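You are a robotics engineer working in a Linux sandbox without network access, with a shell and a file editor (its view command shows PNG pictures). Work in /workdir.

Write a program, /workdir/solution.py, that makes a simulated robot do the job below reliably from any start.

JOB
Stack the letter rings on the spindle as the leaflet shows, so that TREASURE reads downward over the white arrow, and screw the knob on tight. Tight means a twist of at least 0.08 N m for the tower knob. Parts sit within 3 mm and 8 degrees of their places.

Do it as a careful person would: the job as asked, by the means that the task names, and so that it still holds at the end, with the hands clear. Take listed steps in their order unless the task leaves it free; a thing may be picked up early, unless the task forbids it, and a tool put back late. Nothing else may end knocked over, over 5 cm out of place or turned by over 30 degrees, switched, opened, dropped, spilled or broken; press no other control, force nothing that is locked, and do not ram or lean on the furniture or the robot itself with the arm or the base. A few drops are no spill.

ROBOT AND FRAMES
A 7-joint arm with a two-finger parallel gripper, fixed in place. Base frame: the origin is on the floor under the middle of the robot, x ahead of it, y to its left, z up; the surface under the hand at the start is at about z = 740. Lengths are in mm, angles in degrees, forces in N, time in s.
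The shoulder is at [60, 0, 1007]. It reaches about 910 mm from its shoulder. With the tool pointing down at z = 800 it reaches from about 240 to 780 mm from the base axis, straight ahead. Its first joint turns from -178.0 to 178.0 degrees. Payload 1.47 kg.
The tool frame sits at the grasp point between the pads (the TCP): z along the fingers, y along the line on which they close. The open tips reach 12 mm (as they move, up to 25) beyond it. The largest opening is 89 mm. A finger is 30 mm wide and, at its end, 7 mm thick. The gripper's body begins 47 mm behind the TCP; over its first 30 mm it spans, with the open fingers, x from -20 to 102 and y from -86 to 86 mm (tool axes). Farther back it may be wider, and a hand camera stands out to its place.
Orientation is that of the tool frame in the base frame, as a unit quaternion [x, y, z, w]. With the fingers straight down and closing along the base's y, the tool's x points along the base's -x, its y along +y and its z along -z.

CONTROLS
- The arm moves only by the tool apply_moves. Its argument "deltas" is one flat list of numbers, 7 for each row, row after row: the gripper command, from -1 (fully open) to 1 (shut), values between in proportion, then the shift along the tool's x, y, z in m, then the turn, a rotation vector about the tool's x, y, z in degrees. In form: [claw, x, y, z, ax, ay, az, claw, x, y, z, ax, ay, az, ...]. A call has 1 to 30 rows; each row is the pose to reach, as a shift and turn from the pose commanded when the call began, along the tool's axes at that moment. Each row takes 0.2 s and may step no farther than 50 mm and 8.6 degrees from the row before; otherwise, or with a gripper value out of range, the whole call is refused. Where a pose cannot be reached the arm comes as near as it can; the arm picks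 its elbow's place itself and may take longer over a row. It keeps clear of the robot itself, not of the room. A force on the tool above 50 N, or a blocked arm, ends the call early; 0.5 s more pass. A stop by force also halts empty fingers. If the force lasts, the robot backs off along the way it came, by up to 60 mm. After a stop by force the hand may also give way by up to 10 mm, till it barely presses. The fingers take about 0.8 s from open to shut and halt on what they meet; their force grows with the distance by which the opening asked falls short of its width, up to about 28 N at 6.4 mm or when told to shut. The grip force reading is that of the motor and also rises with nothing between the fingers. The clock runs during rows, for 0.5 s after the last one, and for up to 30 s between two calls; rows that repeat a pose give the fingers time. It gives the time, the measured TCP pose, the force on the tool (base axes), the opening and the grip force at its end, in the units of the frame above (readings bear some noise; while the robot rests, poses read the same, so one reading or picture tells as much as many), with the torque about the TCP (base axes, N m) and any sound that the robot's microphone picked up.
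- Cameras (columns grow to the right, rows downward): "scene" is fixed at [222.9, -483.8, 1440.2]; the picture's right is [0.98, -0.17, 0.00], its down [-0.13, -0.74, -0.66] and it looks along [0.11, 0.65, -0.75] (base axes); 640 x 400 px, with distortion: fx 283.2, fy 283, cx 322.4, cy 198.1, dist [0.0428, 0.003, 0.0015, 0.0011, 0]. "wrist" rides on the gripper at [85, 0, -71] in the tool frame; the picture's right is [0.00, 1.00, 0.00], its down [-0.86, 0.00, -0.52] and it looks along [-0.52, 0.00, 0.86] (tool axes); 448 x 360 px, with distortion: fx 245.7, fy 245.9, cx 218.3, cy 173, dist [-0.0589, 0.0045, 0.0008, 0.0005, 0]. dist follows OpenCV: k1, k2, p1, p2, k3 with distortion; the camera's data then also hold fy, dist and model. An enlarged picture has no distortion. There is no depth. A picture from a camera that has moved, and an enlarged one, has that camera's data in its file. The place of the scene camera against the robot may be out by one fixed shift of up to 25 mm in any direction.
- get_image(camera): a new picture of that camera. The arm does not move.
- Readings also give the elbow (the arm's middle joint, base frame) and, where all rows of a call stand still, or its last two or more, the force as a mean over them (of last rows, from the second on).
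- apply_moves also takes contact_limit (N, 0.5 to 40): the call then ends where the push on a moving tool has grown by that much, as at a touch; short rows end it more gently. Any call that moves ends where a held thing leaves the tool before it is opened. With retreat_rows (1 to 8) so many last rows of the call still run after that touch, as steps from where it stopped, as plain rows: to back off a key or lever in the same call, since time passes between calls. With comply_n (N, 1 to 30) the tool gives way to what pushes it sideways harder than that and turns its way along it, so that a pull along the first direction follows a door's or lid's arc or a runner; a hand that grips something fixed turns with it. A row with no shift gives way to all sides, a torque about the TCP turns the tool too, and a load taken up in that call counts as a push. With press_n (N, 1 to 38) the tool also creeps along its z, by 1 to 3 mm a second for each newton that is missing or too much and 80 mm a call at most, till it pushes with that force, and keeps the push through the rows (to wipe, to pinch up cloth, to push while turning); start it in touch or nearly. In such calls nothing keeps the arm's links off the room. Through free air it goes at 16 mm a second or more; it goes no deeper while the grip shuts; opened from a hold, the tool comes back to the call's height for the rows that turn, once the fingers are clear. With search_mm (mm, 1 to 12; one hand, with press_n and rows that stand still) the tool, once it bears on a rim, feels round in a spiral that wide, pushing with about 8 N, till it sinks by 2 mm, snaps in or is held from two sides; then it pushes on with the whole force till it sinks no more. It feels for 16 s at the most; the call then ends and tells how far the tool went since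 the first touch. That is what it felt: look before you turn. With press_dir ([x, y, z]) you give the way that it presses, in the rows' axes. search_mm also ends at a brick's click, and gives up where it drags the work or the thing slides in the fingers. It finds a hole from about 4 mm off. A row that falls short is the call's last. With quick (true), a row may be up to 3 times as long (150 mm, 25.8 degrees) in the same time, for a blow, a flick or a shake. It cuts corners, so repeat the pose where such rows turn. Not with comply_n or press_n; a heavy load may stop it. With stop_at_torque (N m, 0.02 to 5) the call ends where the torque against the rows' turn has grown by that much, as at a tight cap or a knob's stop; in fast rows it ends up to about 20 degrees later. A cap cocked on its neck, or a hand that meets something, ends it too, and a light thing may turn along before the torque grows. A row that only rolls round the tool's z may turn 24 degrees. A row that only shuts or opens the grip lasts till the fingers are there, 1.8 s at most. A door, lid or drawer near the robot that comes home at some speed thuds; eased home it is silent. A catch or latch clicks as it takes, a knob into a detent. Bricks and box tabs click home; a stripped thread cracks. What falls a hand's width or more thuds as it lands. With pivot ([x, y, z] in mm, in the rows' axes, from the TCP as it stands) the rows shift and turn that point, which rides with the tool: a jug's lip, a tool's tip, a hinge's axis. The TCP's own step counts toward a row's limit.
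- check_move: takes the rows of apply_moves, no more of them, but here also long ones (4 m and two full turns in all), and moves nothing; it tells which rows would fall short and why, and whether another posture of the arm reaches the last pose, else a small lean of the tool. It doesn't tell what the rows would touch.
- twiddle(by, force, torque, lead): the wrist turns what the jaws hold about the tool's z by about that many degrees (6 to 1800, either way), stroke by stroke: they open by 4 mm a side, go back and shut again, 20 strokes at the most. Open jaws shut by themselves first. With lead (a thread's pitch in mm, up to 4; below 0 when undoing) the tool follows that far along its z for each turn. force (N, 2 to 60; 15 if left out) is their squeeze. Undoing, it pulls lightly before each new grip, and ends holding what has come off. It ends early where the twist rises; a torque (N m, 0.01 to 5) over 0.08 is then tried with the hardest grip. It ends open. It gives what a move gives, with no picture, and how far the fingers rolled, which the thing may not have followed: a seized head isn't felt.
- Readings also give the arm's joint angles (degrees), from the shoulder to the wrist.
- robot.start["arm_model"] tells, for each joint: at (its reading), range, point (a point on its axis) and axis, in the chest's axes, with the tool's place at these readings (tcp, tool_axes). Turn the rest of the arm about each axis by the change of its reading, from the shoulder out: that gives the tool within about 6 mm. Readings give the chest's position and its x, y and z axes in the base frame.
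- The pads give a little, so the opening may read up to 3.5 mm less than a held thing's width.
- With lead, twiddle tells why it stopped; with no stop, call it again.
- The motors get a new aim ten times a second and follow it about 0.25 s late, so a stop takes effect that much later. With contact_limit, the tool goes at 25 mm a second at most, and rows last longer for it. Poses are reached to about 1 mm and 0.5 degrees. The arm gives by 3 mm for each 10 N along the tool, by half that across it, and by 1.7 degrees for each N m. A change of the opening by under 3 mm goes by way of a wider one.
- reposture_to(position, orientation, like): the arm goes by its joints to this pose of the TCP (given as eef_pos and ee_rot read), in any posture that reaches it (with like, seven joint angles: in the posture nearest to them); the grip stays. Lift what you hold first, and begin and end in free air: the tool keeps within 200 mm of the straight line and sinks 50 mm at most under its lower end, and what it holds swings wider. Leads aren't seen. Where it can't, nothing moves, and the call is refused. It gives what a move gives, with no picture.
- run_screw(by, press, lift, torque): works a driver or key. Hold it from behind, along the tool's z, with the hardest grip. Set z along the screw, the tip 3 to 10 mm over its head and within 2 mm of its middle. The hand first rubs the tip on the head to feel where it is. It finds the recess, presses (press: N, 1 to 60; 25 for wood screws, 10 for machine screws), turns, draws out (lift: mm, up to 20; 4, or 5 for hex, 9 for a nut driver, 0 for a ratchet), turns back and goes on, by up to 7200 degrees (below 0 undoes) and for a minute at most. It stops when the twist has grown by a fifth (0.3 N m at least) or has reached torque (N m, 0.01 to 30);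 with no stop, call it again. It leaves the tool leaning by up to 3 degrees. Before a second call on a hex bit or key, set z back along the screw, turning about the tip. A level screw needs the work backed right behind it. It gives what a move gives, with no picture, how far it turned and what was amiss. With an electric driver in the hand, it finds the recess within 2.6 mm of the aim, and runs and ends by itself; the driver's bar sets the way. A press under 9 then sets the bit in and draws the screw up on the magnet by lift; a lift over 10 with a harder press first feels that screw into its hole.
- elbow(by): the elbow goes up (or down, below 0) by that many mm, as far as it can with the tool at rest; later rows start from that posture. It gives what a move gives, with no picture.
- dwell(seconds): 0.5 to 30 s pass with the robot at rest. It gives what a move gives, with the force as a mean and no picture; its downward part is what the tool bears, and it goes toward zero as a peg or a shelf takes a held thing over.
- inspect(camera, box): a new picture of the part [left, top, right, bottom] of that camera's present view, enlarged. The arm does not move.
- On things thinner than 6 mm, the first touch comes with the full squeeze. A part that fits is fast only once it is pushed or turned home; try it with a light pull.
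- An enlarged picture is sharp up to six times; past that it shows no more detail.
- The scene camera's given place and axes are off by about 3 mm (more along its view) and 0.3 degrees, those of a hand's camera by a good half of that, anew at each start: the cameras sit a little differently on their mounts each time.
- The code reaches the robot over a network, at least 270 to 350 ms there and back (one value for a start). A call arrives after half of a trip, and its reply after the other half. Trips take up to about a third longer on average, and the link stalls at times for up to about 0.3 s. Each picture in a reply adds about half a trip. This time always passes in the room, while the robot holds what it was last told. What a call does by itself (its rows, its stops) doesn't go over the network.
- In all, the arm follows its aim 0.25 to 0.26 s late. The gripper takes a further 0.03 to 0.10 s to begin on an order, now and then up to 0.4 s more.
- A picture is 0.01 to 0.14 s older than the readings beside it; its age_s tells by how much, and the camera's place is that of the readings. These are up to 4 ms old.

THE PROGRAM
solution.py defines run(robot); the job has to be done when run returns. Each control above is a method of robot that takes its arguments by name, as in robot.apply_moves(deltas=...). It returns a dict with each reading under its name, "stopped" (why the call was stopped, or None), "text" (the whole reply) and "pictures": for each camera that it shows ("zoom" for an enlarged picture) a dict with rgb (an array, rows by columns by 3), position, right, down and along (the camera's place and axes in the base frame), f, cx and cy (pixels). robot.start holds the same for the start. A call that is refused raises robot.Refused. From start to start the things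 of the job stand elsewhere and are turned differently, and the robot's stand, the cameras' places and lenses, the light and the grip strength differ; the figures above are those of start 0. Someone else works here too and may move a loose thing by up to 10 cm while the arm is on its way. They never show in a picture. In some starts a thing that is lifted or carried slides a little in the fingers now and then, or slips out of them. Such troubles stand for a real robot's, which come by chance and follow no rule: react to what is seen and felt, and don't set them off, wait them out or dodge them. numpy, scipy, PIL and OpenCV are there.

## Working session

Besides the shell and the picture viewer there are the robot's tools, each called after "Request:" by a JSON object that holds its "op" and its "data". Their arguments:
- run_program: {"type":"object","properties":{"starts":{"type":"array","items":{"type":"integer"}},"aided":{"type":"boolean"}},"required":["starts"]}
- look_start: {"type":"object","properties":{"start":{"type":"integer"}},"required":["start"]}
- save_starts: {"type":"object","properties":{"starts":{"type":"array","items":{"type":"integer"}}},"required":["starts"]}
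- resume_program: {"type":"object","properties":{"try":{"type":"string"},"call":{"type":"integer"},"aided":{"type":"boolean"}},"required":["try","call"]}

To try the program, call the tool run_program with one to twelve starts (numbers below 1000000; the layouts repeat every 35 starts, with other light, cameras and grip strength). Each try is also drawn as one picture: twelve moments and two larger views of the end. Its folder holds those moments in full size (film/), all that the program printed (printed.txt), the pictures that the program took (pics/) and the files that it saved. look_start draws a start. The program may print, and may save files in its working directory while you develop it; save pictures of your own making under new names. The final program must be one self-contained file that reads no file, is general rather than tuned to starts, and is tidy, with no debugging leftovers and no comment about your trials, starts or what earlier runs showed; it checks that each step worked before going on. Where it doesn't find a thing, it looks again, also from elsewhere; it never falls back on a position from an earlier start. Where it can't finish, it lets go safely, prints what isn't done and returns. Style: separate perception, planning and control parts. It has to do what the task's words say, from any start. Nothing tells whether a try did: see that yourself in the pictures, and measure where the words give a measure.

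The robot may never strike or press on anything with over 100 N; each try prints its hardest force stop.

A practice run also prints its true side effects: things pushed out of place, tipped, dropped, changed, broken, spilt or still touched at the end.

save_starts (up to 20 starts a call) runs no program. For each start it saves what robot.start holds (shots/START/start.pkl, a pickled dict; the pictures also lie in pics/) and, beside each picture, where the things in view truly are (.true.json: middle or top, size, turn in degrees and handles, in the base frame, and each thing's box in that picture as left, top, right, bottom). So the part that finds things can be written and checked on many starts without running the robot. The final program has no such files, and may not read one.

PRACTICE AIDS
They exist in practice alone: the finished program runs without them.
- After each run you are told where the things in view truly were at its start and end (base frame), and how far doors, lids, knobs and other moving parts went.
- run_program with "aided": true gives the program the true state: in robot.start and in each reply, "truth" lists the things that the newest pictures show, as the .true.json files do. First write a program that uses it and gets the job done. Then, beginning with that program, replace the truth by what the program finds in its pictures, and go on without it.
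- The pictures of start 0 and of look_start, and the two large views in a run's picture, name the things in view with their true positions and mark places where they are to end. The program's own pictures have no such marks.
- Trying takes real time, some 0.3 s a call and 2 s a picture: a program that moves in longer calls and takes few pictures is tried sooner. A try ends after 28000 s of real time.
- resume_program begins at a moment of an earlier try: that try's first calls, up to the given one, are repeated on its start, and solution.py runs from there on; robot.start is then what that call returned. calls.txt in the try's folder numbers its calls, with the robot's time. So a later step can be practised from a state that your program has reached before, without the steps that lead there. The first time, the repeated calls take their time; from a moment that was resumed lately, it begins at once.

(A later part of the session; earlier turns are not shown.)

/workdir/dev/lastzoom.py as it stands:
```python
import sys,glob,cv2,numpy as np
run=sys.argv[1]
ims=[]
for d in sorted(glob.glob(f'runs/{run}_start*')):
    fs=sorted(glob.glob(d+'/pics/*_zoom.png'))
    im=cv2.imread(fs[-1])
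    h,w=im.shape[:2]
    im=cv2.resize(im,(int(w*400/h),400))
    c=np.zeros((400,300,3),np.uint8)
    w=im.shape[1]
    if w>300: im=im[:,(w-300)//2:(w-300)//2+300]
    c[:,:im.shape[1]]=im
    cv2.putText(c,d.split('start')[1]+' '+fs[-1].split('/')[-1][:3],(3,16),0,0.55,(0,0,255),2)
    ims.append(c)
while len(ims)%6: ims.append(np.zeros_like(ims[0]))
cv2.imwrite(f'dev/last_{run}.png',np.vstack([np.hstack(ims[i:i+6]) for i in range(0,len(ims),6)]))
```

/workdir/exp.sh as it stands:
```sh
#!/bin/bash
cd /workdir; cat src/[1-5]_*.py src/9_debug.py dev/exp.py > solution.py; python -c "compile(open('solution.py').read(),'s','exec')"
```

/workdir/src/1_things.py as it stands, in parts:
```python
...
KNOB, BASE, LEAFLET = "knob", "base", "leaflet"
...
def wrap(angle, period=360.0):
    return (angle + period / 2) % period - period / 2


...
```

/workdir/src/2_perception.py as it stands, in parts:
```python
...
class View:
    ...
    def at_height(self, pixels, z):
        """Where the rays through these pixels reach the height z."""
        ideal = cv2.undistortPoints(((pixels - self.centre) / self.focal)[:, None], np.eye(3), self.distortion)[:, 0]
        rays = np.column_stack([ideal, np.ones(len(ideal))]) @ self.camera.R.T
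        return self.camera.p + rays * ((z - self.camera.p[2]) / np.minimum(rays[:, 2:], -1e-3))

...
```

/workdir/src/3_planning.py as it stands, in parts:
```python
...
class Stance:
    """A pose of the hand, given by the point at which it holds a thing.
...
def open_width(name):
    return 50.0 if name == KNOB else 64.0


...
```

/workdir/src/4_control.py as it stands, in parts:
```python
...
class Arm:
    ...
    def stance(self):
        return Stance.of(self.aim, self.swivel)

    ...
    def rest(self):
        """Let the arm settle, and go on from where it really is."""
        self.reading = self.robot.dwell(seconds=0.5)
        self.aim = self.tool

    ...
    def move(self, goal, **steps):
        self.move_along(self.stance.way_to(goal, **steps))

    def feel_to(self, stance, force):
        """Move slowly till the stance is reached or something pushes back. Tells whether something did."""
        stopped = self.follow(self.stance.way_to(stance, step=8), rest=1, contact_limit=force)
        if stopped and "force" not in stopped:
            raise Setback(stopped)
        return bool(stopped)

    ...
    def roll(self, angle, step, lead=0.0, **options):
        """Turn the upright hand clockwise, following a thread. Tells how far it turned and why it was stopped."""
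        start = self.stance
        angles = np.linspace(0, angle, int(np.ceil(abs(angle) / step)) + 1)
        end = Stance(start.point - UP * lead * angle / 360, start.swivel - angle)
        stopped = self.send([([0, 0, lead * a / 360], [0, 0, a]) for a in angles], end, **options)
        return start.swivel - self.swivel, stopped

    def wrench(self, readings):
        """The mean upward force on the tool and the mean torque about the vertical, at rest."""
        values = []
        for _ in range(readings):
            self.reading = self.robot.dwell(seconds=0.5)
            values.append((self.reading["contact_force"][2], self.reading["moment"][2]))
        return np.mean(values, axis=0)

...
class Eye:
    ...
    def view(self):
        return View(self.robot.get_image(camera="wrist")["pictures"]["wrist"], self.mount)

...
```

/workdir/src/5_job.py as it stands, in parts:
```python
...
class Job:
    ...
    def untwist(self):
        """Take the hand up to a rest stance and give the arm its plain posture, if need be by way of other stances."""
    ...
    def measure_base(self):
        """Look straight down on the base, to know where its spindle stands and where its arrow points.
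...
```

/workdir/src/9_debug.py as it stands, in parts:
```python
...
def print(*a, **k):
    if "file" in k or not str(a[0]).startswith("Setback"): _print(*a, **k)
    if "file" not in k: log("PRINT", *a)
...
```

Request:
{"op": "run_program", "data": {"starts": [112,113,114,115,116,117,118,119,120,121,122,123]}}

```text
start 112: the program ran to its end; ended at 1214 s after 691 calls; force stops 0; side effects: none; picture: runs/033_start112/film.png
truly, at the start (base frame, mm): letter ring middle [667.0, 120.0, 746.0], turned -153.0 degrees; letter ring middle [519.0, 509.0, 746.0], turned -173.0 degrees; letter ring middle [461.0, -9.0, 746.0], turned -139.0 degrees; letter ring middle [635.0, 424.0, 746.0], turned -23.0 degrees; letter ring middle [720.0, 271.0, 746.0], turned 150.0 degrees; letter ring middle [540.0, 427.0, 746.0], turned -15.0 degrees; letter ring middle [435.0, 280.0, 746.0], turned 45.0 degrees; letter ring middle [632.0, 528.0, 746.0], turned 21.0 degrees; tower knob middle [523.0, 160.0, 749.0], turned -154.0 degrees; type block middle [480.0, -149.0, 756.0], turned -86.0 degrees; code tower base middle [595.0, 300.0, 811.0], turned -90.0 degrees
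truly, at the end (base frame, mm): letter ring middle [595.0, 300.0, 772.0], turned -90.0 degrees; letter ring middle [596.0, 300.0, 785.0], turned -90.0 degrees; letter ring middle [596.0, 300.0, 798.0], turned -90.0 degrees; letter ring middle [596.0, 300.0, 811.0], turned -90.0 degrees; letter ring middle [596.0, 300.0, 824.0], turned -90.0 degrees; letter ring middle [596.0, 300.0, 837.0], turned -89.0 degrees; letter ring middle [596.0, 300.0, 850.0], turned -90.0 degrees; letter ring middle [595.0, 300.0, 863.0], turned -90.0 degrees; tower knob middle [595.0, 300.0, 881.0], turned -25.0 degrees; code tower base middle [595.0, 300.0, 811.0], turned -90.0 degrees; leaflet middle [878.0, 293.0, 873.0], turned -90.0 degrees
Done: TREASURE stands over the arrow and the knob is tight.
CHECK twist per degree: -0.06 0.07 0.05 0.02 0.01 -0.00 -0.06 -0.10 0.07 0.15

start 113: the program ran to its end; ended at 972 s after 547 calls; force stops 0; side effects: none; picture: runs/033_start113/film.png
truly, at the start (base frame, mm): letter ring middle [745.0, 28.0, 746.0], turned 66.0 degrees; letter ring middle [446.0, 76.0, 746.0], turned 168.0 degrees; letter ring middle [436.0, -201.0, 746.0], turned -18.0 degrees; letter ring middle [611.0, 87.0, 746.0], turned 5.0 degrees; letter ring middle [569.0, 179.0, 746.0], turned -176.0 degrees; letter ring middle [603.0, -231.0, 746.0], turned -35.0 degrees; letter ring middle [591.0, -371.0, 746.0], turned -145.0 degrees; letter ring middle [705.0, 109.0, 746.0], turned 22.0 degrees; tower knob middle [536.0, -31.0, 749.0], turned -111.0 degrees
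truly, at the end (base frame, mm): letter ring middle [644.0, -50.0, 772.0], turned -90.0 degrees; letter ring middle [644.0, -50.0, 785.0], turned -90.0 degrees; letter ring middle [644.0, -50.0, 798.0], turned -90.0 degrees; letter ring middle [644.0, -50.0, 811.0], turned -90.0 degrees; letter ring middle [644.0, -50.0, 824.0], turned -90.0 degrees; letter ring middle [644.0, -50.0, 837.0], turned -90.0 degrees; letter ring middle [644.0, -50.0, 850.0], turned -90.0 degrees; letter ring middle [644.0, -50.0, 863.0], turned -90.0 degrees; tower knob middle [645.0, -50.0, 881.0], turned -17.0 degrees; code tower base middle [645.0, -50.0, 811.0], turned -90.0 degrees; leaflet middle [914.0, 2.0, 873.0], turned -91.0 degrees
Done: TREASURE stands over the arrow and the knob is tight.
CHECK twist per degree: 0.18 0.38

start 114: the program ran to its end; ended at 1018 s after 541 calls; force stops 0; side effects: none; picture: runs/033_start114/film.png
truly, at the start (base frame, mm): letter ring middle [708.0, 260.0, 746.0], turned 168.0 degrees; letter ring middle [684.0, 444.0, 746.0], turned -33.0 degrees; letter ring middle [588.0, 155.0, 746.0], turned -56.0 degrees; letter ring middle [629.0, 604.0, 746.0], turned 137.0 degrees; letter ring middle [490.0, 398.0, 746.0], turned -133.0 degrees; letter ring middle [395.0, 144.0, 746.0], turned 60.0 degrees; letter ring middle [490.0, 85.0, 746.0], turned -150.0 degrees; letter ring middle [715.0, 342.0, 746.0], turned -67.0 degrees; tower knob middle [578.0, -3.0, 749.0], turned -167.0 degrees; code tower base middle [595.0, 300.0, 811.0], turned -90.0 degrees; type block middle [480.0, -149.0, 756.0], turned -86.0 degrees; type block middle [536.0, -149.0, 756.0], turned -90.0 degrees
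truly, at the end (base frame, mm): letter ring middle [596.0, 300.0, 772.0], turned -92.0 degrees; letter ring middle [596.0, 300.0, 785.0], turned -93.0 degrees; letter ring middle [596.0, 300.0, 798.0], turned -93.0 degrees; letter ring middle [596.0, 300.0, 811.0], turned -93.0 degrees; letter ring middle [596.0, 300.0, 824.0], turned -93.0 degrees; letter ring middle [596.0, 300.0, 837.0], turned -93.0 degrees; letter ring middle [596.0, 299.0, 850.0], turned -91.0 degrees; letter ring middle [596.0, 299.0, 863.0], turned -93.0 degrees; tower knob middle [596.0, 299.0, 881.0], turned -37.0 degrees; code tower base middle [596.0, 299.0, 811.0], turned -92.0 degrees; leaflet middle [878.0, 266.0, 873.0], turned -91.0 degrees
Done: TREASURE stands over the arrow and the knob is tight.
CHECK twist per degree: 0.03 0.22

start 115: the program ran to its end; ended at 1081 s after 616 calls; force stops 0; side effects: none; picture: runs/033_start115/film.png
truly, at the start (base frame, mm): letter ring middle [695.0, 225.0, 746.0], turned 172.0 degrees; letter ring middle [471.0, 352.0, 746.0], turned -171.0 degrees; letter ring middle [335.0, 159.0, 746.0], turned 136.0 degrees; letter ring middle [352.0, 428.0, 746.0], turned -143.0 degrees; letter ring middle [392.0, 240.0, 746.0], turned -161.0 degrees; letter ring middle [621.0, 103.0, 746.0], turned -71.0 degrees; letter ring middle [454.0, 122.0, 746.0], turned -15.0 degrees; letter ring middle [549.0, 359.0, 746.0], turned -134.0 degrees; tower knob middle [670.0, 383.0, 749.0], turned -1.0 degrees; type block middle [480.0, -199.0, 756.0], turned -86.0 degrees; type block middle [536.0, -199.0, 756.0], turned -90.0 degrees; type block middle [480.0, -252.0, 756.0], turned -86.0 degrees; type block middle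 [536.0, -252.0, 756.0], turned -89.0 degrees; type block middle [592.0, -199.0, 756.0], turned -88.0 degrees; type block middle [480.0, -305.0, 756.0], turned -93.0 degrees; type block middle [592.0, -252.0, 756.0], turned -98.0 degrees
truly, at the end (base frame, mm): letter ring middle [595.0, 250.0, 772.0], turned -90.0 degrees; letter ring middle [595.0, 250.0, 785.0], turned -90.0 degrees; letter ring middle [595.0, 250.0, 798.0], turned -90.0 degrees; letter ring middle [595.0, 250.0, 811.0], turned -90.0 degrees; letter ring middle [595.0, 250.0, 824.0], turned -91.0 degrees; letter ring middle [595.0, 250.0, 837.0], turned -90.0 degrees; letter ring middle [595.0, 250.0, 850.0], turned -90.0 degrees; letter ring middle [595.0, 250.0, 863.0], turned -90.0 degrees; tower knob middle [595.0, 250.0, 881.0], turned 86.0 degrees; code tower base middle [595.0, 250.0, 811.0], turned -90.0 degrees; leaflet middle [864.0, 253.0, 873.0], turned -89.0 degrees
Done: TREASURE stands over the arrow and the knob is tight.
CHECK twist per degree: 0.00 0.11

start 116: the program ran to its end; ended at 1059 s after 596 calls; force stops 0; side effects: none; picture: runs/033_start116/film.png
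truly, at the start (base frame, mm): letter ring middle [719.0, -23.0, 746.0], turned 60.0 degrees; letter ring middle [367.0, -49.0, 746.0], turned 66.0 degrees; letter ring middle [489.0, -362.0, 746.0], turned -170.0 degrees; letter ring middle [598.0, 58.0, 746.0], turned 124.0 degrees; letter ring middle [669.0, -355.0, 746.0], turned 23.0 degrees; letter ring middle [425.0, -204.0, 746.0], turned 113.0 degrees; letter ring middle [526.0, -454.0, 746.0], turned 104.0 degrees; letter ring middle [466.0, -41.0, 746.0], turned 49.0 degrees; tower knob middle [744.0, -225.0, 749.0], turned -89.0 degrees; code tower base middle [595.0, -200.0, 811.0], turned -90.0 degrees; leaflet middle [877.0, -195.0, 873.0], turned -91.0 degrees
truly, at the end (base frame, mm): letter ring middle [595.0, -201.0, 772.0], turned -90.0 degrees; letter ring middle [596.0, -201.0, 785.0], turned -90.0 degrees; letter ring middle [596.0, -201.0, 798.0], turned -90.0 degrees; letter ring middle [595.0, -201.0, 811.0], turned -90.0 degrees; letter ring middle [595.0, -201.0, 824.0], turned -90.0 degrees; letter ring middle [595.0, -201.0, 837.0], turned -90.0 degrees; letter ring middle [595.0, -201.0, 850.0], turned -90.0 degrees; letter ring middle [595.0, -201.0, 863.0], turned -90.0 degrees; tower knob middle [595.0, -201.0, 881.0], turned 46.0 degrees; code tower base middle [595.0, -201.0, 811.0], turned -90.0 degrees; leaflet middle [877.0, -195.0, 873.0], turned -91.0 degrees
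Done: TREASURE stands over the arrow and the knob is tight.
CHECK twist per degree: -0.01 0.04 0.03 0.01 -0.05 -0.02 -0.00 0.18

start 117: the program ran to its end; ended at 1115 s after 610 calls; force stops 0; side effects: none; picture: runs/033_start117/film.png
truly, at the start (base frame, mm): letter ring middle [644.0, -209.0, 746.0], turned -158.0 degrees; letter ring middle [698.0, -82.0, 746.0], turned 35.0 degrees; letter ring middle [666.0, -368.0, 746.0], turned -159.0 degrees; letter ring middle [404.0, -172.0, 746.0], turned -26.0 degrees; letter ring middle [573.0, 54.0, 746.0], turned -85.0 degrees; letter ring middle [564.0, -299.0, 746.0], turned -87.0 degrees; letter ring middle [488.0, -206.0, 746.0], turned -135.0 degrees; letter ring middle [687.0, 31.0, 746.0], turned -47.0 degrees; tower knob middle [749.0, 125.0, 749.0], turned 70.0 degrees; code tower base middle [595.0, -100.0, 811.0], turned -90.0 degrees
truly, at the end (base frame, mm): letter ring middle [593.0, -101.0, 772.0], turned -93.0 degrees; letter ring middle [593.0, -101.0, 785.0], turned -93.0 degrees; letter ring middle [593.0, -101.0, 798.0], turned -93.0 degrees; letter ring middle [593.0, -101.0, 811.0], turned -93.0 degrees; letter ring middle [594.0, -100.0, 824.0], turned -93.0 degrees; letter ring middle [594.0, -101.0, 837.0], turned -93.0 degrees; letter ring middle [593.0, -101.0, 850.0], turned -93.0 degrees; letter ring middle [593.0, -100.0, 863.0], turned -93.0 degrees; tower knob middle [593.0, -100.0, 881.0], turned -131.0 degrees; code tower base middle [593.0, -100.0, 811.0], turned -93.0 degrees; leaflet middle [872.0, -151.0, 873.0], turned -87.0 degrees
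Done: TREASURE stands over the arrow and the knob is tight.
CHECK twist per degree: -0.00 0.12

start 118: the program ran to its end; ended at 1114 s after 623 calls; force stops 0; side effects: none; picture: runs/033_start118/film.png
truly, at the start (base frame, mm): letter ring middle [645.0, 48.0, 746.0], turned 92.0 degrees; letter ring middle [505.0, 428.0, 746.0], turned 153.0 degrees; letter ring middle [374.0, 120.0, 746.0], turned -54.0 degrees; letter ring middle [568.0, 513.0, 746.0], turned -64.0 degrees; letter ring middle [483.0, 261.0, 746.0], turned 99.0 degrees; letter ring middle [705.0, 171.0, 746.0], turned 56.0 degrees; letter ring middle [554.0, 80.0, 746.0], turned -31.0 degrees; letter ring middle [354.0, 535.0, 746.0], turned 157.0 degrees; tower knob middle [711.0, 450.0, 749.0], turned 41.0 degrees; code tower base middle [595.0, 300.0, 811.0], turned -90.0 degrees
truly, at the end (base frame, mm): letter ring middle [595.0, 300.0, 772.0], turned -89.0 degrees; letter ring middle [594.0, 300.0, 785.0], turned -89.0 degrees; letter ring middle [595.0, 300.0, 798.0], turned -89.0 degrees; letter ring middle [595.0, 300.0, 811.0], turned -89.0 degrees; letter ring middle [595.0, 300.0, 824.0], turned -89.0 degrees; letter ring middle [594.0, 300.0, 837.0], turned -89.0 degrees; letter ring middle [594.0, 300.0, 850.0], turned -89.0 degrees; letter ring middle [594.0, 300.0, 863.0], turned -89.0 degrees; tower knob middle [594.0, 300.0, 881.0], turned -113.0 degrees; code tower base middle [594.0, 300.0, 811.0], turned -89.0 degrees; leaflet middle [873.0, 299.0, 873.0], turned -88.0 degrees
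Done: TREASURE stands over the arrow and the knob is tight.
CHECK twist per degree: -0.04 -0.00 0.01 -0.09 -0.08 0.05 0.07 0.20

start 119: the program ran to its end; ended at 990 s after 550 calls; force stops 0; side effects: none; picture: runs/033_start119/film.png
truly, at the start (base frame, mm): letter ring middle [421.0, 205.0, 746.0], turned -113.0 degrees; letter ring middle [454.0, 354.0, 746.0], turned 172.0 degrees; letter ring middle [714.0, 38.0, 746.0], turned 36.0 degrees; letter ring middle [650.0, 124.0, 746.0], turned -172.0 degrees; letter ring middle [351.0, 123.0, 746.0], turned -79.0 degrees; letter ring middle [566.0, 101.0, 746.0], turned -116.0 degrees; letter ring middle [639.0, 350.0, 746.0], turned 90.0 degrees; letter ring middle [549.0, 362.0, 746.0], turned -35.0 degrees; tower knob middle [612.0, -12.0, 749.0], turned -74.0 degrees; type block middle [480.0, -199.0, 756.0], turned -86.0 degrees; type block middle [480.0, -252.0, 756.0], turned -86.0 degrees; type block middle [536.0, -199.0, 756.0], turned -90.0 degrees; type block middle [480.0, -305.0, 756.0], turned -93.0 degrees; type block middle [536.0, -252.0, 756.0], turned -89.0 degrees; type block middle [536.0, -305.0, 756.0], turned -98.0 degrees; type block middle [592.0, -199.0, 756.0], turned -88.0 degrees
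truly, at the end (base frame, mm): letter ring middle [594.0, 250.0, 772.0], turned -89.0 degrees; letter ring middle [594.0, 251.0, 785.0], turned -89.0 degrees; letter ring middle [595.0, 251.0, 798.0], turned -89.0 degrees; letter ring middle [595.0, 251.0, 811.0], turned -89.0 degrees; letter ring middle [595.0, 251.0, 824.0], turned -89.0 degrees; letter ring middle [595.0, 251.0, 837.0], turned -89.0 degrees; letter ring middle [594.0, 251.0, 850.0], turned -89.0 degrees; letter ring middle [595.0, 251.0, 863.0], turned -88.0 degrees; tower knob middle [595.0, 251.0, 881.0], turned 91.0 degrees; code tower base middle [595.0, 251.0, 811.0], turned -90.0 degrees; leaflet middle [869.0, 252.0, 873.0], turned -89.0 degrees
Done: TREASURE stands over the arrow and the knob is tight.
CHECK twist per degree: -0.04 0.05 0.04 0.03 -0.03 -0.08 -0.04 0.02 0.05 0.14

start 120: the program ran to its end; ended at 983 s after 548 calls; force stops 0; side effects: none; picture: runs/033_start120/film.png
truly, at the start (base frame, mm): letter ring middle [393.0, 460.0, 746.0], turned 175.0 degrees; letter ring middle [272.0, 811.0, 746.0], turned -111.0 degrees; letter ring middle [433.0, 348.0, 746.0], turned 91.0 degrees; letter ring middle [244.0, 709.0, 746.0], turned -173.0 degrees; letter ring middle [142.0, 552.0, 746.0], turned -101.0 degrees; letter ring middle [279.0, 529.0, 746.0], turned -174.0 degrees; letter ring middle [528.0, 407.0, 746.0], turned -97.0 degrees; letter ring middle [103.0, 663.0, 746.0], turned 68.0 degrees; tower knob middle [444.0, 511.0, 749.0], turned 99.0 degrees; code tower base middle [350.0, 633.0, 811.0], turned -45.0 degrees
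truly, at the end (base frame, mm): letter ring middle [351.0, 634.0, 772.0], turned -44.0 degrees; letter ring middle [351.0, 634.0, 785.0], turned -44.0 degrees; letter ring middle [351.0, 634.0, 798.0], turned -44.0 degrees; letter ring middle [351.0, 634.0, 811.0], turned -44.0 degrees; letter ring middle [351.0, 634.0, 824.0], turned -44.0 degrees; letter ring middle [351.0, 634.0, 837.0], turned -44.0 degrees; letter ring middle [351.0, 634.0, 850.0], turned -44.0 degrees; letter ring middle [351.0, 634.0, 863.0], turned -44.0 degrees; tower knob middle [351.0, 634.0, 881.0], turned -115.0 degrees; code tower base middle [351.0, 634.0, 811.0], turned -44.0 degrees; leaflet middle [591.0, 729.0, 873.0], turned -33.0 degrees
Done: TREASURE stands over the arrow and the knob is tight.
CHECK twist per degree: 0.02 0.14
CHECK failed the arm fell short of its aim

start 121: the program ran to its end; ended at 937 s after 527 calls; force stops 0; side effects: none; picture: runs/033_start121/film.png
truly, at the start (base frame, mm): letter ring middle [487.0, 0.0, 746.0], turned -46.0 degrees; letter ring middle [748.0, 97.0, 746.0], turned -59.0 degrees; letter ring middle [663.0, -229.0, 746.0], turned -100.0 degrees; letter ring middle [582.0, 70.0, 746.0], turned 146.0 degrees; letter ring middle [651.0, 211.0, 746.0], turned 56.0 degrees; letter ring middle [527.0, -200.0, 746.0], turned -59.0 degrees; letter ring middle [604.0, -369.0, 746.0], turned -176.0 degrees; letter ring middle [743.0, -148.0, 746.0], turned 14.0 degrees; tower knob middle [664.0, -306.0, 749.0], turned 56.0 degrees
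truly, at the end (base frame, mm): letter ring middle [645.0, -50.0, 772.0], turned -90.0 degrees; letter ring middle [645.0, -50.0, 785.0], turned -91.0 degrees; letter ring middle [645.0, -50.0, 798.0], turned -91.0 degrees; letter ring middle [645.0, -50.0, 811.0], turned -91.0 degrees; letter ring middle [645.0, -50.0, 824.0], turned -89.0 degrees; letter ring middle [645.0, -50.0, 837.0], turned -90.0 degrees; letter ring middle [645.0, -50.0, 850.0], turned -90.0 degrees; letter ring middle [645.0, -50.0, 863.0], turned -90.0 degrees; tower knob middle [645.0, -50.0, 881.0], turned -140.0 degrees; code tower base middle [645.0, -50.0, 811.0], turned -90.0 degrees; leaflet middle [915.0, -56.0, 873.0], turned -91.0 degrees
Done: TREASURE stands over the arrow and the knob is tight.
CHECK twist per degree: 0.01 0.23

start 122: the program ran to its end; ended at 942 s after 519 calls; force stops 0; side effects: none; picture: runs/033_start122/film.png
truly, at the start (base frame, mm): letter ring middle [604.0, -326.0, 746.0], turned 160.0 degrees; letter ring middle [462.0, -110.0, 746.0], turned 169.0 degrees; letter ring middle [616.0, -411.0, 746.0], turned 118.0 degrees; letter ring middle [485.0, 65.0, 746.0], turned -176.0 degrees; letter ring middle [616.0, 63.0, 746.0], turned 54.0 degrees; letter ring middle [484.0, -215.0, 746.0], turned -131.0 degrees; letter ring middle [432.0, -527.0, 746.0], turned -2.0 degrees; letter ring middle [535.0, -73.0, 746.0], turned 167.0 degrees; tower knob middle [480.0, -432.0, 749.0], turned -4.0 degrees
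truly, at the end (base frame, mm): letter ring middle [594.0, -200.0, 772.0], turned -91.0 degrees; letter ring middle [594.0, -200.0, 785.0], turned -91.0 degrees; letter ring middle [594.0, -199.0, 798.0], turned -91.0 degrees; letter ring middle [594.0, -199.0, 811.0], turned -91.0 degrees; letter ring middle [594.0, -199.0, 824.0], turned -92.0 degrees; letter ring middle [594.0, -200.0, 837.0], turned -92.0 degrees; letter ring middle [594.0, -199.0, 850.0], turned -91.0 degrees; letter ring middle [594.0, -200.0, 863.0], turned -91.0 degrees; tower knob middle [594.0, -200.0, 881.0], turned 148.0 degrees; code tower base middle [594.0, -200.0, 811.0], turned -92.0 degrees; leaflet middle [866.0, -262.0, 873.0], turned -88.0 degrees
Done: TREASURE stands over the arrow and the knob is tight.
CHECK twist per degree: 0.08 0.23

start 123: the program ran to its end; ended at 892 s after 482 calls; force stops 0; side effects: none; picture: runs/033_start123/film.png
truly, at the start (base frame, mm): letter ring middle [470.0, 326.0, 746.0], turned 157.0 degrees; letter ring middle [512.0, 453.0, 746.0], turned 101.0 degrees; letter ring middle [768.0, 25.0, 746.0], turned 59.0 degrees; letter ring middle [516.0, 583.0, 746.0], turned -111.0 degrees; letter ring middle [630.0, 410.0, 746.0], turned 116.0 degrees; letter ring middle [494.0, 153.0, 746.0], turned -58.0 degrees; letter ring middle [656.0, 71.0, 746.0], turned 80.0 degrees; letter ring middle [707.0, 389.0, 746.0], turned -10.0 degrees; tower knob middle [583.0, 111.0, 749.0], turned 161.0 degrees; type block middle [480.0, -149.0, 756.0], turned -86.0 degrees; code tower base middle [595.0, 300.0, 811.0], turned -90.0 degrees; type block middle [536.0, -149.0, 756.0], turned -90.0 degrees
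truly, at the end (base frame, mm): letter ring middle [595.0, 300.0, 772.0], turned -91.0 degrees; letter ring middle [595.0, 300.0, 785.0], turned -91.0 degrees; letter ring middle [595.0, 301.0, 798.0], turned -91.0 degrees; letter ring middle [596.0, 300.0, 811.0], turned -91.0 degrees; letter ring middle [596.0, 300.0, 824.0], turned -91.0 degrees; letter ring middle [596.0, 301.0, 837.0], turned -91.0 degrees; letter ring middle [596.0, 301.0, 850.0], turned -91.0 degrees; letter ring middle [596.0, 301.0, 863.0], turned -91.0 degrees; tower knob middle [596.0, 301.0, 881.0], turned -45.0 degrees; code tower base middle [596.0, 301.0, 811.0], turned -91.0 degrees; leaflet middle [855.0, 403.0, 873.0], turned -91.0 degrees
Done: TREASURE stands over the arrow and the knob is tight.
CHECK twist per degree: -0.00 0.15
```

```bash
cd /workdir && cp dev/final_031.py solution.py; python dev/lastzoom.py 033; grep -h "PRINT Setback\|SOUND" runs/033_start*/log.txt | cut -c1-150; for s in 112 116 118 119; do echo == $s; grep "torque_after" runs/033_start$s/log.txt | awk '{printf "%s ", $6}'; echo; done
```

```text
[138 t261 w365] PRINT Setback while trying to stack the red ring: the red is not where it was
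[233 t430 w555] PRINT Setback while trying to stack the pink ring: stopped in row 7: the held thing left the tool; the commanded pose is now the measu
[301 t553 w693] PRINT Setback while trying to stack the yellow ring: stopped in row 13: the held thing left the tool; the commanded pose is now the me
[370 t675 w829] PRINT Setback while trying to stack the blue ring: stopped in row 7: the held thing left the tool; the commanded pose is now the measu
[80 t153 w241] PRINT Setback while trying to stack the orange ring: the orange is not where it was
[43 t78 w159] PRINT Setback while trying to stack the purple ring: the purple is not where it was
[272 t506 w681] PRINT Setback while trying to stack the yellow ring: stopped in row 11: the held thing left the tool; the commanded pose is now the me
[113 t229 w318] PRINT Setback while trying to stack the orange ring: the orange is not where it was
[87 t172 w269] PRINT Setback while trying to stack the orange ring: stopped in row 10: the held thing left the tool; the commanded pose is now the mea
[273 t515 w724] SOUND heard thud
[273 t515 w724] PRINT Setback while trying to stack the blue ring: stopped in row 13: the held thing left the tool; the commanded pose is now the meas
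[269 t495 w679] PRINT Setback while trying to stack the blue ring: stopped in row 8: the held thing left the tool; the commanded pose is now the measu
[174 t323 w444] PRINT Setback while trying to stack the green ring: stopped in row 16: the held thing left the tool; the commanded pose is now the mea
== 112
-0.005 0.023 0.020 0.010 -0.010 0.013 -0.020 -0.083 -0.050 0.062 0.015 0.045 0.022 0.062 0.088 0.072 0.065 0.093 0.110 0.315 
== 116
0.035 0.043 0.033 0.003 0.010 0.060 0.003 0.048 0.055 0.055 0.057 0.053 0.020 0.020 -0.068 -0.053 0.020 0.028 0.037 0.078 0.272 
== 118
0.035 0.008 0.035 0.038 -0.000 0.013 0.043 0.037 -0.090 -0.033 0.035 0.037 0.028 0.022 0.082 0.043 0.097 0.077 0.183 
== 119
0.050 0.068 0.070 0.062 0.062 0.028 0.068 0.040 0.030 -0.092 -0.080 0.093 0.165 
```

View /workdir/dev/last_033.png

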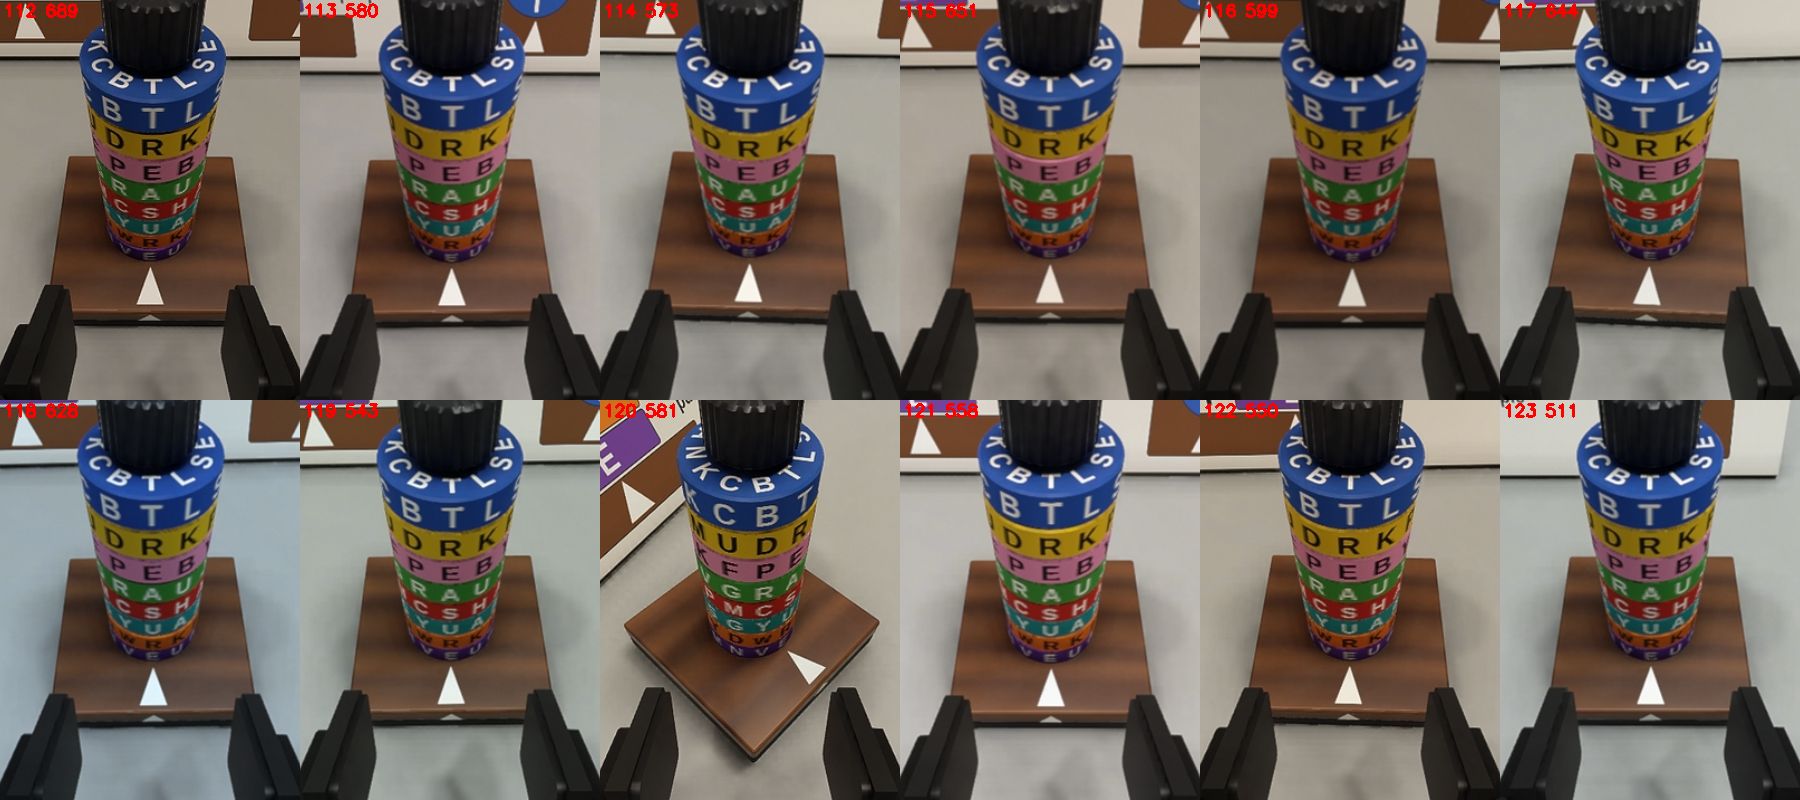

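```bash
cd /workdir && cp dev/exp.py dev/exp_side.py; cat > dev/exp.py <<'E'


_withdraw = Job.withdraw
def _checked(self):
    """Checker, not the solution: trial twists on the knob, with its true angle against the base."""
    arm = self.arm
    def true():
        self.eye.view()
        k = [t for t in SPY.truth if "knob" in t["name"]]; b = [t for t in SPY.truth if "base" in t["name"]]
        return (k[0]["yaw"] if k else np.nan), (b[0]["yaw"] if b else np.nan), k
    print("CHECK after release", true())
    try:
        self.tower_checked = False
        self.measure_base()
        base = self.scene.base
        print("CHECK after rise", true()[:2])
        self.untwist()
        for swivel, most in ((0, .10), (5, .10), (10, .10), (15, .10), (20, .10), (25, .35)):
            grip = Stance(np.array([base.p[0], base.p[1], 881.0]), swivel)
            arm.width = open_width(KNOB)
            arm.move(grip.at_height(915))
            arm.feel_to(grip, 5)
            arm.grip(0.0)
            arm.move(arm.stance.at_height(arm.stance.point[2] - 2.5))
            curve = [(arm.wrench(3)[1], *true()[:2])]
            for i in range(16):
                arm.roll(1.0, 1.0)
                curve.append((arm.wrench(3)[1], *true()[:2]))
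                if curve[-1][0] > most:
                    break
            print("CHECK", swivel, " ".join(f"{c:.2f}@{wrap(k - b):.1f}" for c, k, b in curve), "base", curve[0][2], curve[-1][2])
            arm.grip(50.0)
            arm.rest()
            arm.move(arm.stance.at_height(915))
    except (Setback, self.robot.Refused) as e:
        print("CHECK failed", e)
    _withdraw(self)
Job.withdraw = _checked
E
./exp.sh
```

```text
(no output)
```

Request:
{"op": "run_program", "data": {"starts": [112,116,118,119], "aided": true}}

```text
start 112: the program ran to its end; ended at 1180 s after 729 calls; force stops 0; side effects: none; picture: runs/034_start112/film.png
truly, at the start (base frame, mm): letter ring middle [667.0, 120.0, 746.0], turned -153.0 degrees; letter ring middle [519.0, 509.0, 746.0], turned -173.0 degrees; letter ring middle [461.0, -9.0, 746.0], turned -139.0 degrees; letter ring middle [635.0, 424.0, 746.0], turned -23.0 degrees; letter ring middle [720.0, 271.0, 746.0], turned 150.0 degrees; letter ring middle [540.0, 427.0, 746.0], turned -15.0 degrees; letter ring middle [435.0, 280.0, 746.0], turned 45.0 degrees; letter ring middle [632.0, 528.0, 746.0], turned 21.0 degrees; tower knob middle [523.0, 160.0, 749.0], turned -154.0 degrees; type block middle [480.0, -149.0, 756.0], turned -86.0 degrees; code tower base middle [595.0, 300.0, 811.0], turned -90.0 degrees
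truly, at the end (base frame, mm): letter ring middle [596.0, 301.0, 772.0], turned -92.0 degrees; letter ring middle [597.0, 301.0, 785.0], turned -92.0 degrees; letter ring middle [596.0, 301.0, 798.0], turned -92.0 degrees; letter ring middle [596.0, 301.0, 811.0], turned -92.0 degrees; letter ring middle [596.0, 301.0, 824.0], turned -92.0 degrees; letter ring middle [596.0, 301.0, 837.0], turned -92.0 degrees; letter ring middle [596.0, 301.0, 850.0], turned -92.0 degrees; letter ring middle [596.0, 301.0, 863.0], turned -92.0 degrees; tower knob middle [596.0, 301.0, 881.0], turned -18.0 degrees; code tower base middle [596.0, 301.0, 811.0], turned -92.0 degrees
Done: TREASURE stands over the arrow and the knob is tight.
CHECK after release (-17.0, -91.0, [{'name': 'tower knob', 'centre': [595.0, 301.0, 881.0], 'size': [30.0, 30.0, 18.0], 'yaw': -17.0, 'tilt': 0, 'foot_top_z': [872.0, 890.0]}])
CHECK after rise (-17.0, -91.0)
CHECK 0 -0.08@74.0 0.10@74.0 base -91.0 -91.0
CHECK 5 -0.11@74.0 -0.09@74.0 -0.01@74.0 -0.04@74.0 0.02@74.0 0.06@74.0 0.13@74.0 base -91.0 -91.0
CHECK 10 -0.01@74.0 0.09@74.0 0.06@74.0 0.07@74.0 0.04@74.0 0.03@74.0 0.04@74.0 -0.02@74.0 -0.05@74.0 0.02@74.0 0.01@74.0 0.11@74.0 base -91.0 -91.0
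CHECK 15 0.02@74.0 0.14@74.0 base -91.0 -91.0
CHECK 20 -0.00@74.0 0.19@74.0 base -91.0 -91.0
CHECK 25 0.13@74.0 0.26@74.0 0.26@74.0 0.29@74.0 0.27@74.0 0.24@74.0 0.25@74.0 0.25@74.0 0.20@74.0 0.19@74.0 0.16@74.0 0.18@74.0 0.12@74.0 0.12@74.0 0.09@74.0 0.11@74.0 0.07@74.0 base -91.0 -92.0

start 116: the program ran to its end; ended at 1237 s after 751 calls; force stops 0; side effects: none; picture: runs/034_start116/film.png
truly, at the start (base frame, mm): letter ring middle [719.0, -23.0, 746.0], turned 60.0 degrees; letter ring middle [367.0, -49.0, 746.0], turned 66.0 degrees; letter ring middle [489.0, -362.0, 746.0], turned -170.0 degrees; letter ring middle [598.0, 58.0, 746.0], turned 124.0 degrees; letter ring middle [669.0, -355.0, 746.0], turned 23.0 degrees; letter ring middle [425.0, -204.0, 746.0], turned 113.0 degrees; letter ring middle [526.0, -454.0, 746.0], turned 104.0 degrees; letter ring middle [466.0, -41.0, 746.0], turned 49.0 degrees; tower knob middle [744.0, -225.0, 749.0], turned -89.0 degrees; code tower base middle [595.0, -200.0, 811.0], turned -90.0 degrees; leaflet middle [877.0, -195.0, 873.0], turned -91.0 degrees
truly, at the end (base frame, mm): letter ring middle [598.0, -200.0, 772.0], turned -92.0 degrees; letter ring middle [598.0, -200.0, 785.0], turned -91.0 degrees; letter ring middle [598.0, -200.0, 798.0], turned -92.0 degrees; letter ring middle [598.0, -200.0, 811.0], turned -92.0 degrees; letter ring middle [598.0, -200.0, 824.0], turned -92.0 degrees; letter ring middle [598.0, -200.0, 837.0], turned -92.0 degrees; letter ring middle [598.0, -200.0, 850.0], turned -92.0 degrees; letter ring middle [597.0, -200.0, 863.0], turned -91.0 degrees; tower knob middle [598.0, -200.0, 881.0], turned 30.0 degrees; code tower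 base middle [598.0, -200.0, 811.0], turned -92.0 degrees
Done: TREASURE stands over the arrow and the knob is tight.
CHECK after release (37.0, -90.0, [{'name': 'tower knob', 'centre': [595.0, -200.0, 881.0], 'size': [30.0, 30.0, 18.0], 'yaw': 37.0, 'tilt': 0, 'foot_top_z': [872.0, 890.0]}])
CHECK after rise (37.0, -90.0)
CHECK 0 -0.04@127.0 0.13@127.0 base -90.0 -90.0
CHECK 5 0.01@127.0 0.13@126.0 base -90.0 -90.0
CHECK 10 0.04@126.0 0.14@125.0 base -90.0 -90.0
CHECK 15 -0.14@125.0 -0.02@125.0 0.03@125.0 -0.00@124.0 -0.01@124.0 0.02@123.0 0.05@123.0 0.03@122.0 0.19@122.0 base -90.0 -90.0
CHECK 20 -0.02@122.0 0.11@122.0 base -90.0 -90.0
CHECK 25 0.02@122.0 0.09@122.0 0.15@122.0 0.23@122.0 0.24@122.0 0.22@122.0 0.18@122.0 0.14@122.0 0.15@122.0 0.20@122.0 0.08@122.0 0.13@122.0 0.13@122.0 0.09@122.0 0.05@122.0 0.00@122.0 -0.01@122.0 base -90.0 -92.0

start 118: the program ran to its end; ended at 1275 s after 766 calls; force stops 0; side effects: none; picture: runs/034_start118/film.png
truly, at the start (base frame, mm): letter ring middle [645.0, 48.0, 746.0], turned 92.0 degrees; letter ring middle [505.0, 428.0, 746.0], turned 153.0 degrees; letter ring middle [374.0, 120.0, 746.0], turned -54.0 degrees; letter ring middle [568.0, 513.0, 746.0], turned -64.0 degrees; letter ring middle [483.0, 261.0, 746.0], turned 99.0 degrees; letter ring middle [705.0, 171.0, 746.0], turned 56.0 degrees; letter ring middle [554.0, 80.0, 746.0], turned -31.0 degrees; letter ring middle [354.0, 535.0, 746.0], turned 157.0 degrees; tower knob middle [711.0, 450.0, 749.0], turned 41.0 degrees; code tower base middle [595.0, 300.0, 811.0], turned -90.0 degrees
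truly, at the end (base frame, mm): letter ring middle [597.0, 300.0, 772.0], turned -88.0 degrees; letter ring middle [597.0, 300.0, 785.0], turned -88.0 degrees; letter ring middle [597.0, 299.0, 798.0], turned -88.0 degrees; letter ring middle [597.0, 299.0, 811.0], turned -88.0 degrees; letter ring middle [596.0, 299.0, 824.0], turned -88.0 degrees; letter ring middle [596.0, 299.0, 837.0], turned -88.0 degrees; letter ring middle [596.0, 300.0, 850.0], turned -88.0 degrees; letter ring middle [597.0, 299.0, 863.0], turned -87.0 degrees; tower knob middle [596.0, 300.0, 881.0], turned -120.0 degrees; code tower base middle [596.0, 300.0, 811.0], turned -88.0 degrees
Done: TREASURE stands over the arrow and the knob is tight.
CHECK after release (-119.0, -87.0, [{'name': 'tower knob', 'centre': [595.0, 299.0, 881.0], 'size': [30.0, 30.0, 18.0], 'yaw': -119.0, 'tilt': 0, 'foot_top_z': [872.0, 890.0]}])
CHECK after rise (-119.0, -87.0)
CHECK 0 -0.01@-32.0 0.10@-32.0 base -87.0 -87.0
CHECK 5 -0.01@-32.0 0.16@-32.0 base -87.0 -87.0
CHECK 10 0.04@-32.0 0.23@-32.0 base -87.0 -87.0
CHECK 15 0.06@-32.0 0.29@-32.0 base -87.0 -87.0
CHECK 20 -0.13@-32.0 0.08@-32.0 0.06@-32.0 0.22@-32.0 base -87.0 -87.0
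CHECK 25 -0.02@-32.0 0.05@-32.0 0.08@-32.0 0.00@-32.0 -0.10@-32.0 -0.03@-32.0 0.08@-32.0 0.14@-32.0 0.17@-32.0 0.08@-33.0 0.24@-33.0 0.24@-33.0 0.33@-32.0 0.28@-32.0 0.32@-32.0 0.25@-32.0 0.18@-32.0 base -87.0 -88.0

start 119: the program ran to its end; ended at 1131 s after 669 calls; force stops 0; side effects: none; picture: runs/034_start119/film.png
truly, at the start (base frame, mm): letter ring middle [421.0, 205.0, 746.0], turned -113.0 degrees; letter ring middle [454.0, 354.0, 746.0], turned 172.0 degrees; letter ring middle [714.0, 38.0, 746.0], turned 36.0 degrees; letter ring middle [650.0, 124.0, 746.0], turned -172.0 degrees; letter ring middle [351.0, 123.0, 746.0], turned -79.0 degrees; letter ring middle [566.0, 101.0, 746.0], turned -116.0 degrees; letter ring middle [639.0, 350.0, 746.0], turned 90.0 degrees; letter ring middle [549.0, 362.0, 746.0], turned -35.0 degrees; tower knob middle [612.0, -12.0, 749.0], turned -74.0 degrees; type block middle [480.0, -199.0, 756.0], turned -86.0 degrees; type block middle [480.0, -252.0, 756.0], turned -86.0 degrees; type block middle [536.0, -199.0, 756.0], turned -90.0 degrees; type block middle [480.0, -305.0, 756.0], turned -93.0 degrees; type block middle [536.0, -252.0, 756.0], turned -89.0 degrees; type block middle [536.0, -305.0, 756.0], turned -98.0 degrees; type block middle [592.0, -199.0, 756.0], turned -88.0 degrees
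truly, at the end (base frame, mm): letter ring middle [592.0, 248.0, 772.0], turned -94.0 degrees; letter ring middle [592.0, 248.0, 785.0], turned -94.0 degrees; letter ring middle [592.0, 248.0, 798.0], turned -94.0 degrees; letter ring middle [593.0, 248.0, 811.0], turned -94.0 degrees; letter ring middle [593.0, 248.0, 824.0], turned -94.0 degrees; letter ring middle [593.0, 248.0, 837.0], turned -94.0 degrees; letter ring middle [593.0, 248.0, 850.0], turned -94.0 degrees; letter ring middle [593.0, 248.0, 863.0], turned -94.0 degrees; tower knob middle [592.0, 248.0, 881.0], turned 85.0 degrees; code tower base middle [592.0, 248.0, 811.0], turned -95.0 degrees
Done: TREASURE stands over the arrow and the knob is tight.
CHECK after release (89.0, -92.0, [{'name': 'tower knob', 'centre': [594.0, 249.0, 881.0], 'size': [30.0, 30.0, 18.0], 'yaw': 89.0, 'tilt': 0, 'foot_top_z': [872.0, 890.0]}])
CHECK after rise (89.0, -92.0)
CHECK 0 0.02@-179.0 0.11@-179.0 base -92.0 -92.0
CHECK 5 0.03@-179.0 0.16@-180.0 base -92.0 -92.0
CHECK 10 0.06@-180.0 0.26@-180.0 base -92.0 -92.0
CHECK 15 0.11@-180.0 0.29@-180.0 base -92.0 -92.0
CHECK 20 -0.06@-180.0 0.16@-180.0 base -92.0 -92.0
CHECK 25 -0.04@-180.0 0.00@-180.0 0.00@-180.0 -0.07@-180.0 0.01@-180.0 0.07@-180.0 0.18@-180.0 0.18@-179.0 0.25@-179.0 0.27@-180.0 0.19@-179.0 0.34@-180.0 0.30@-179.0 0.39@-180.0 base -92.0 -95.0
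```

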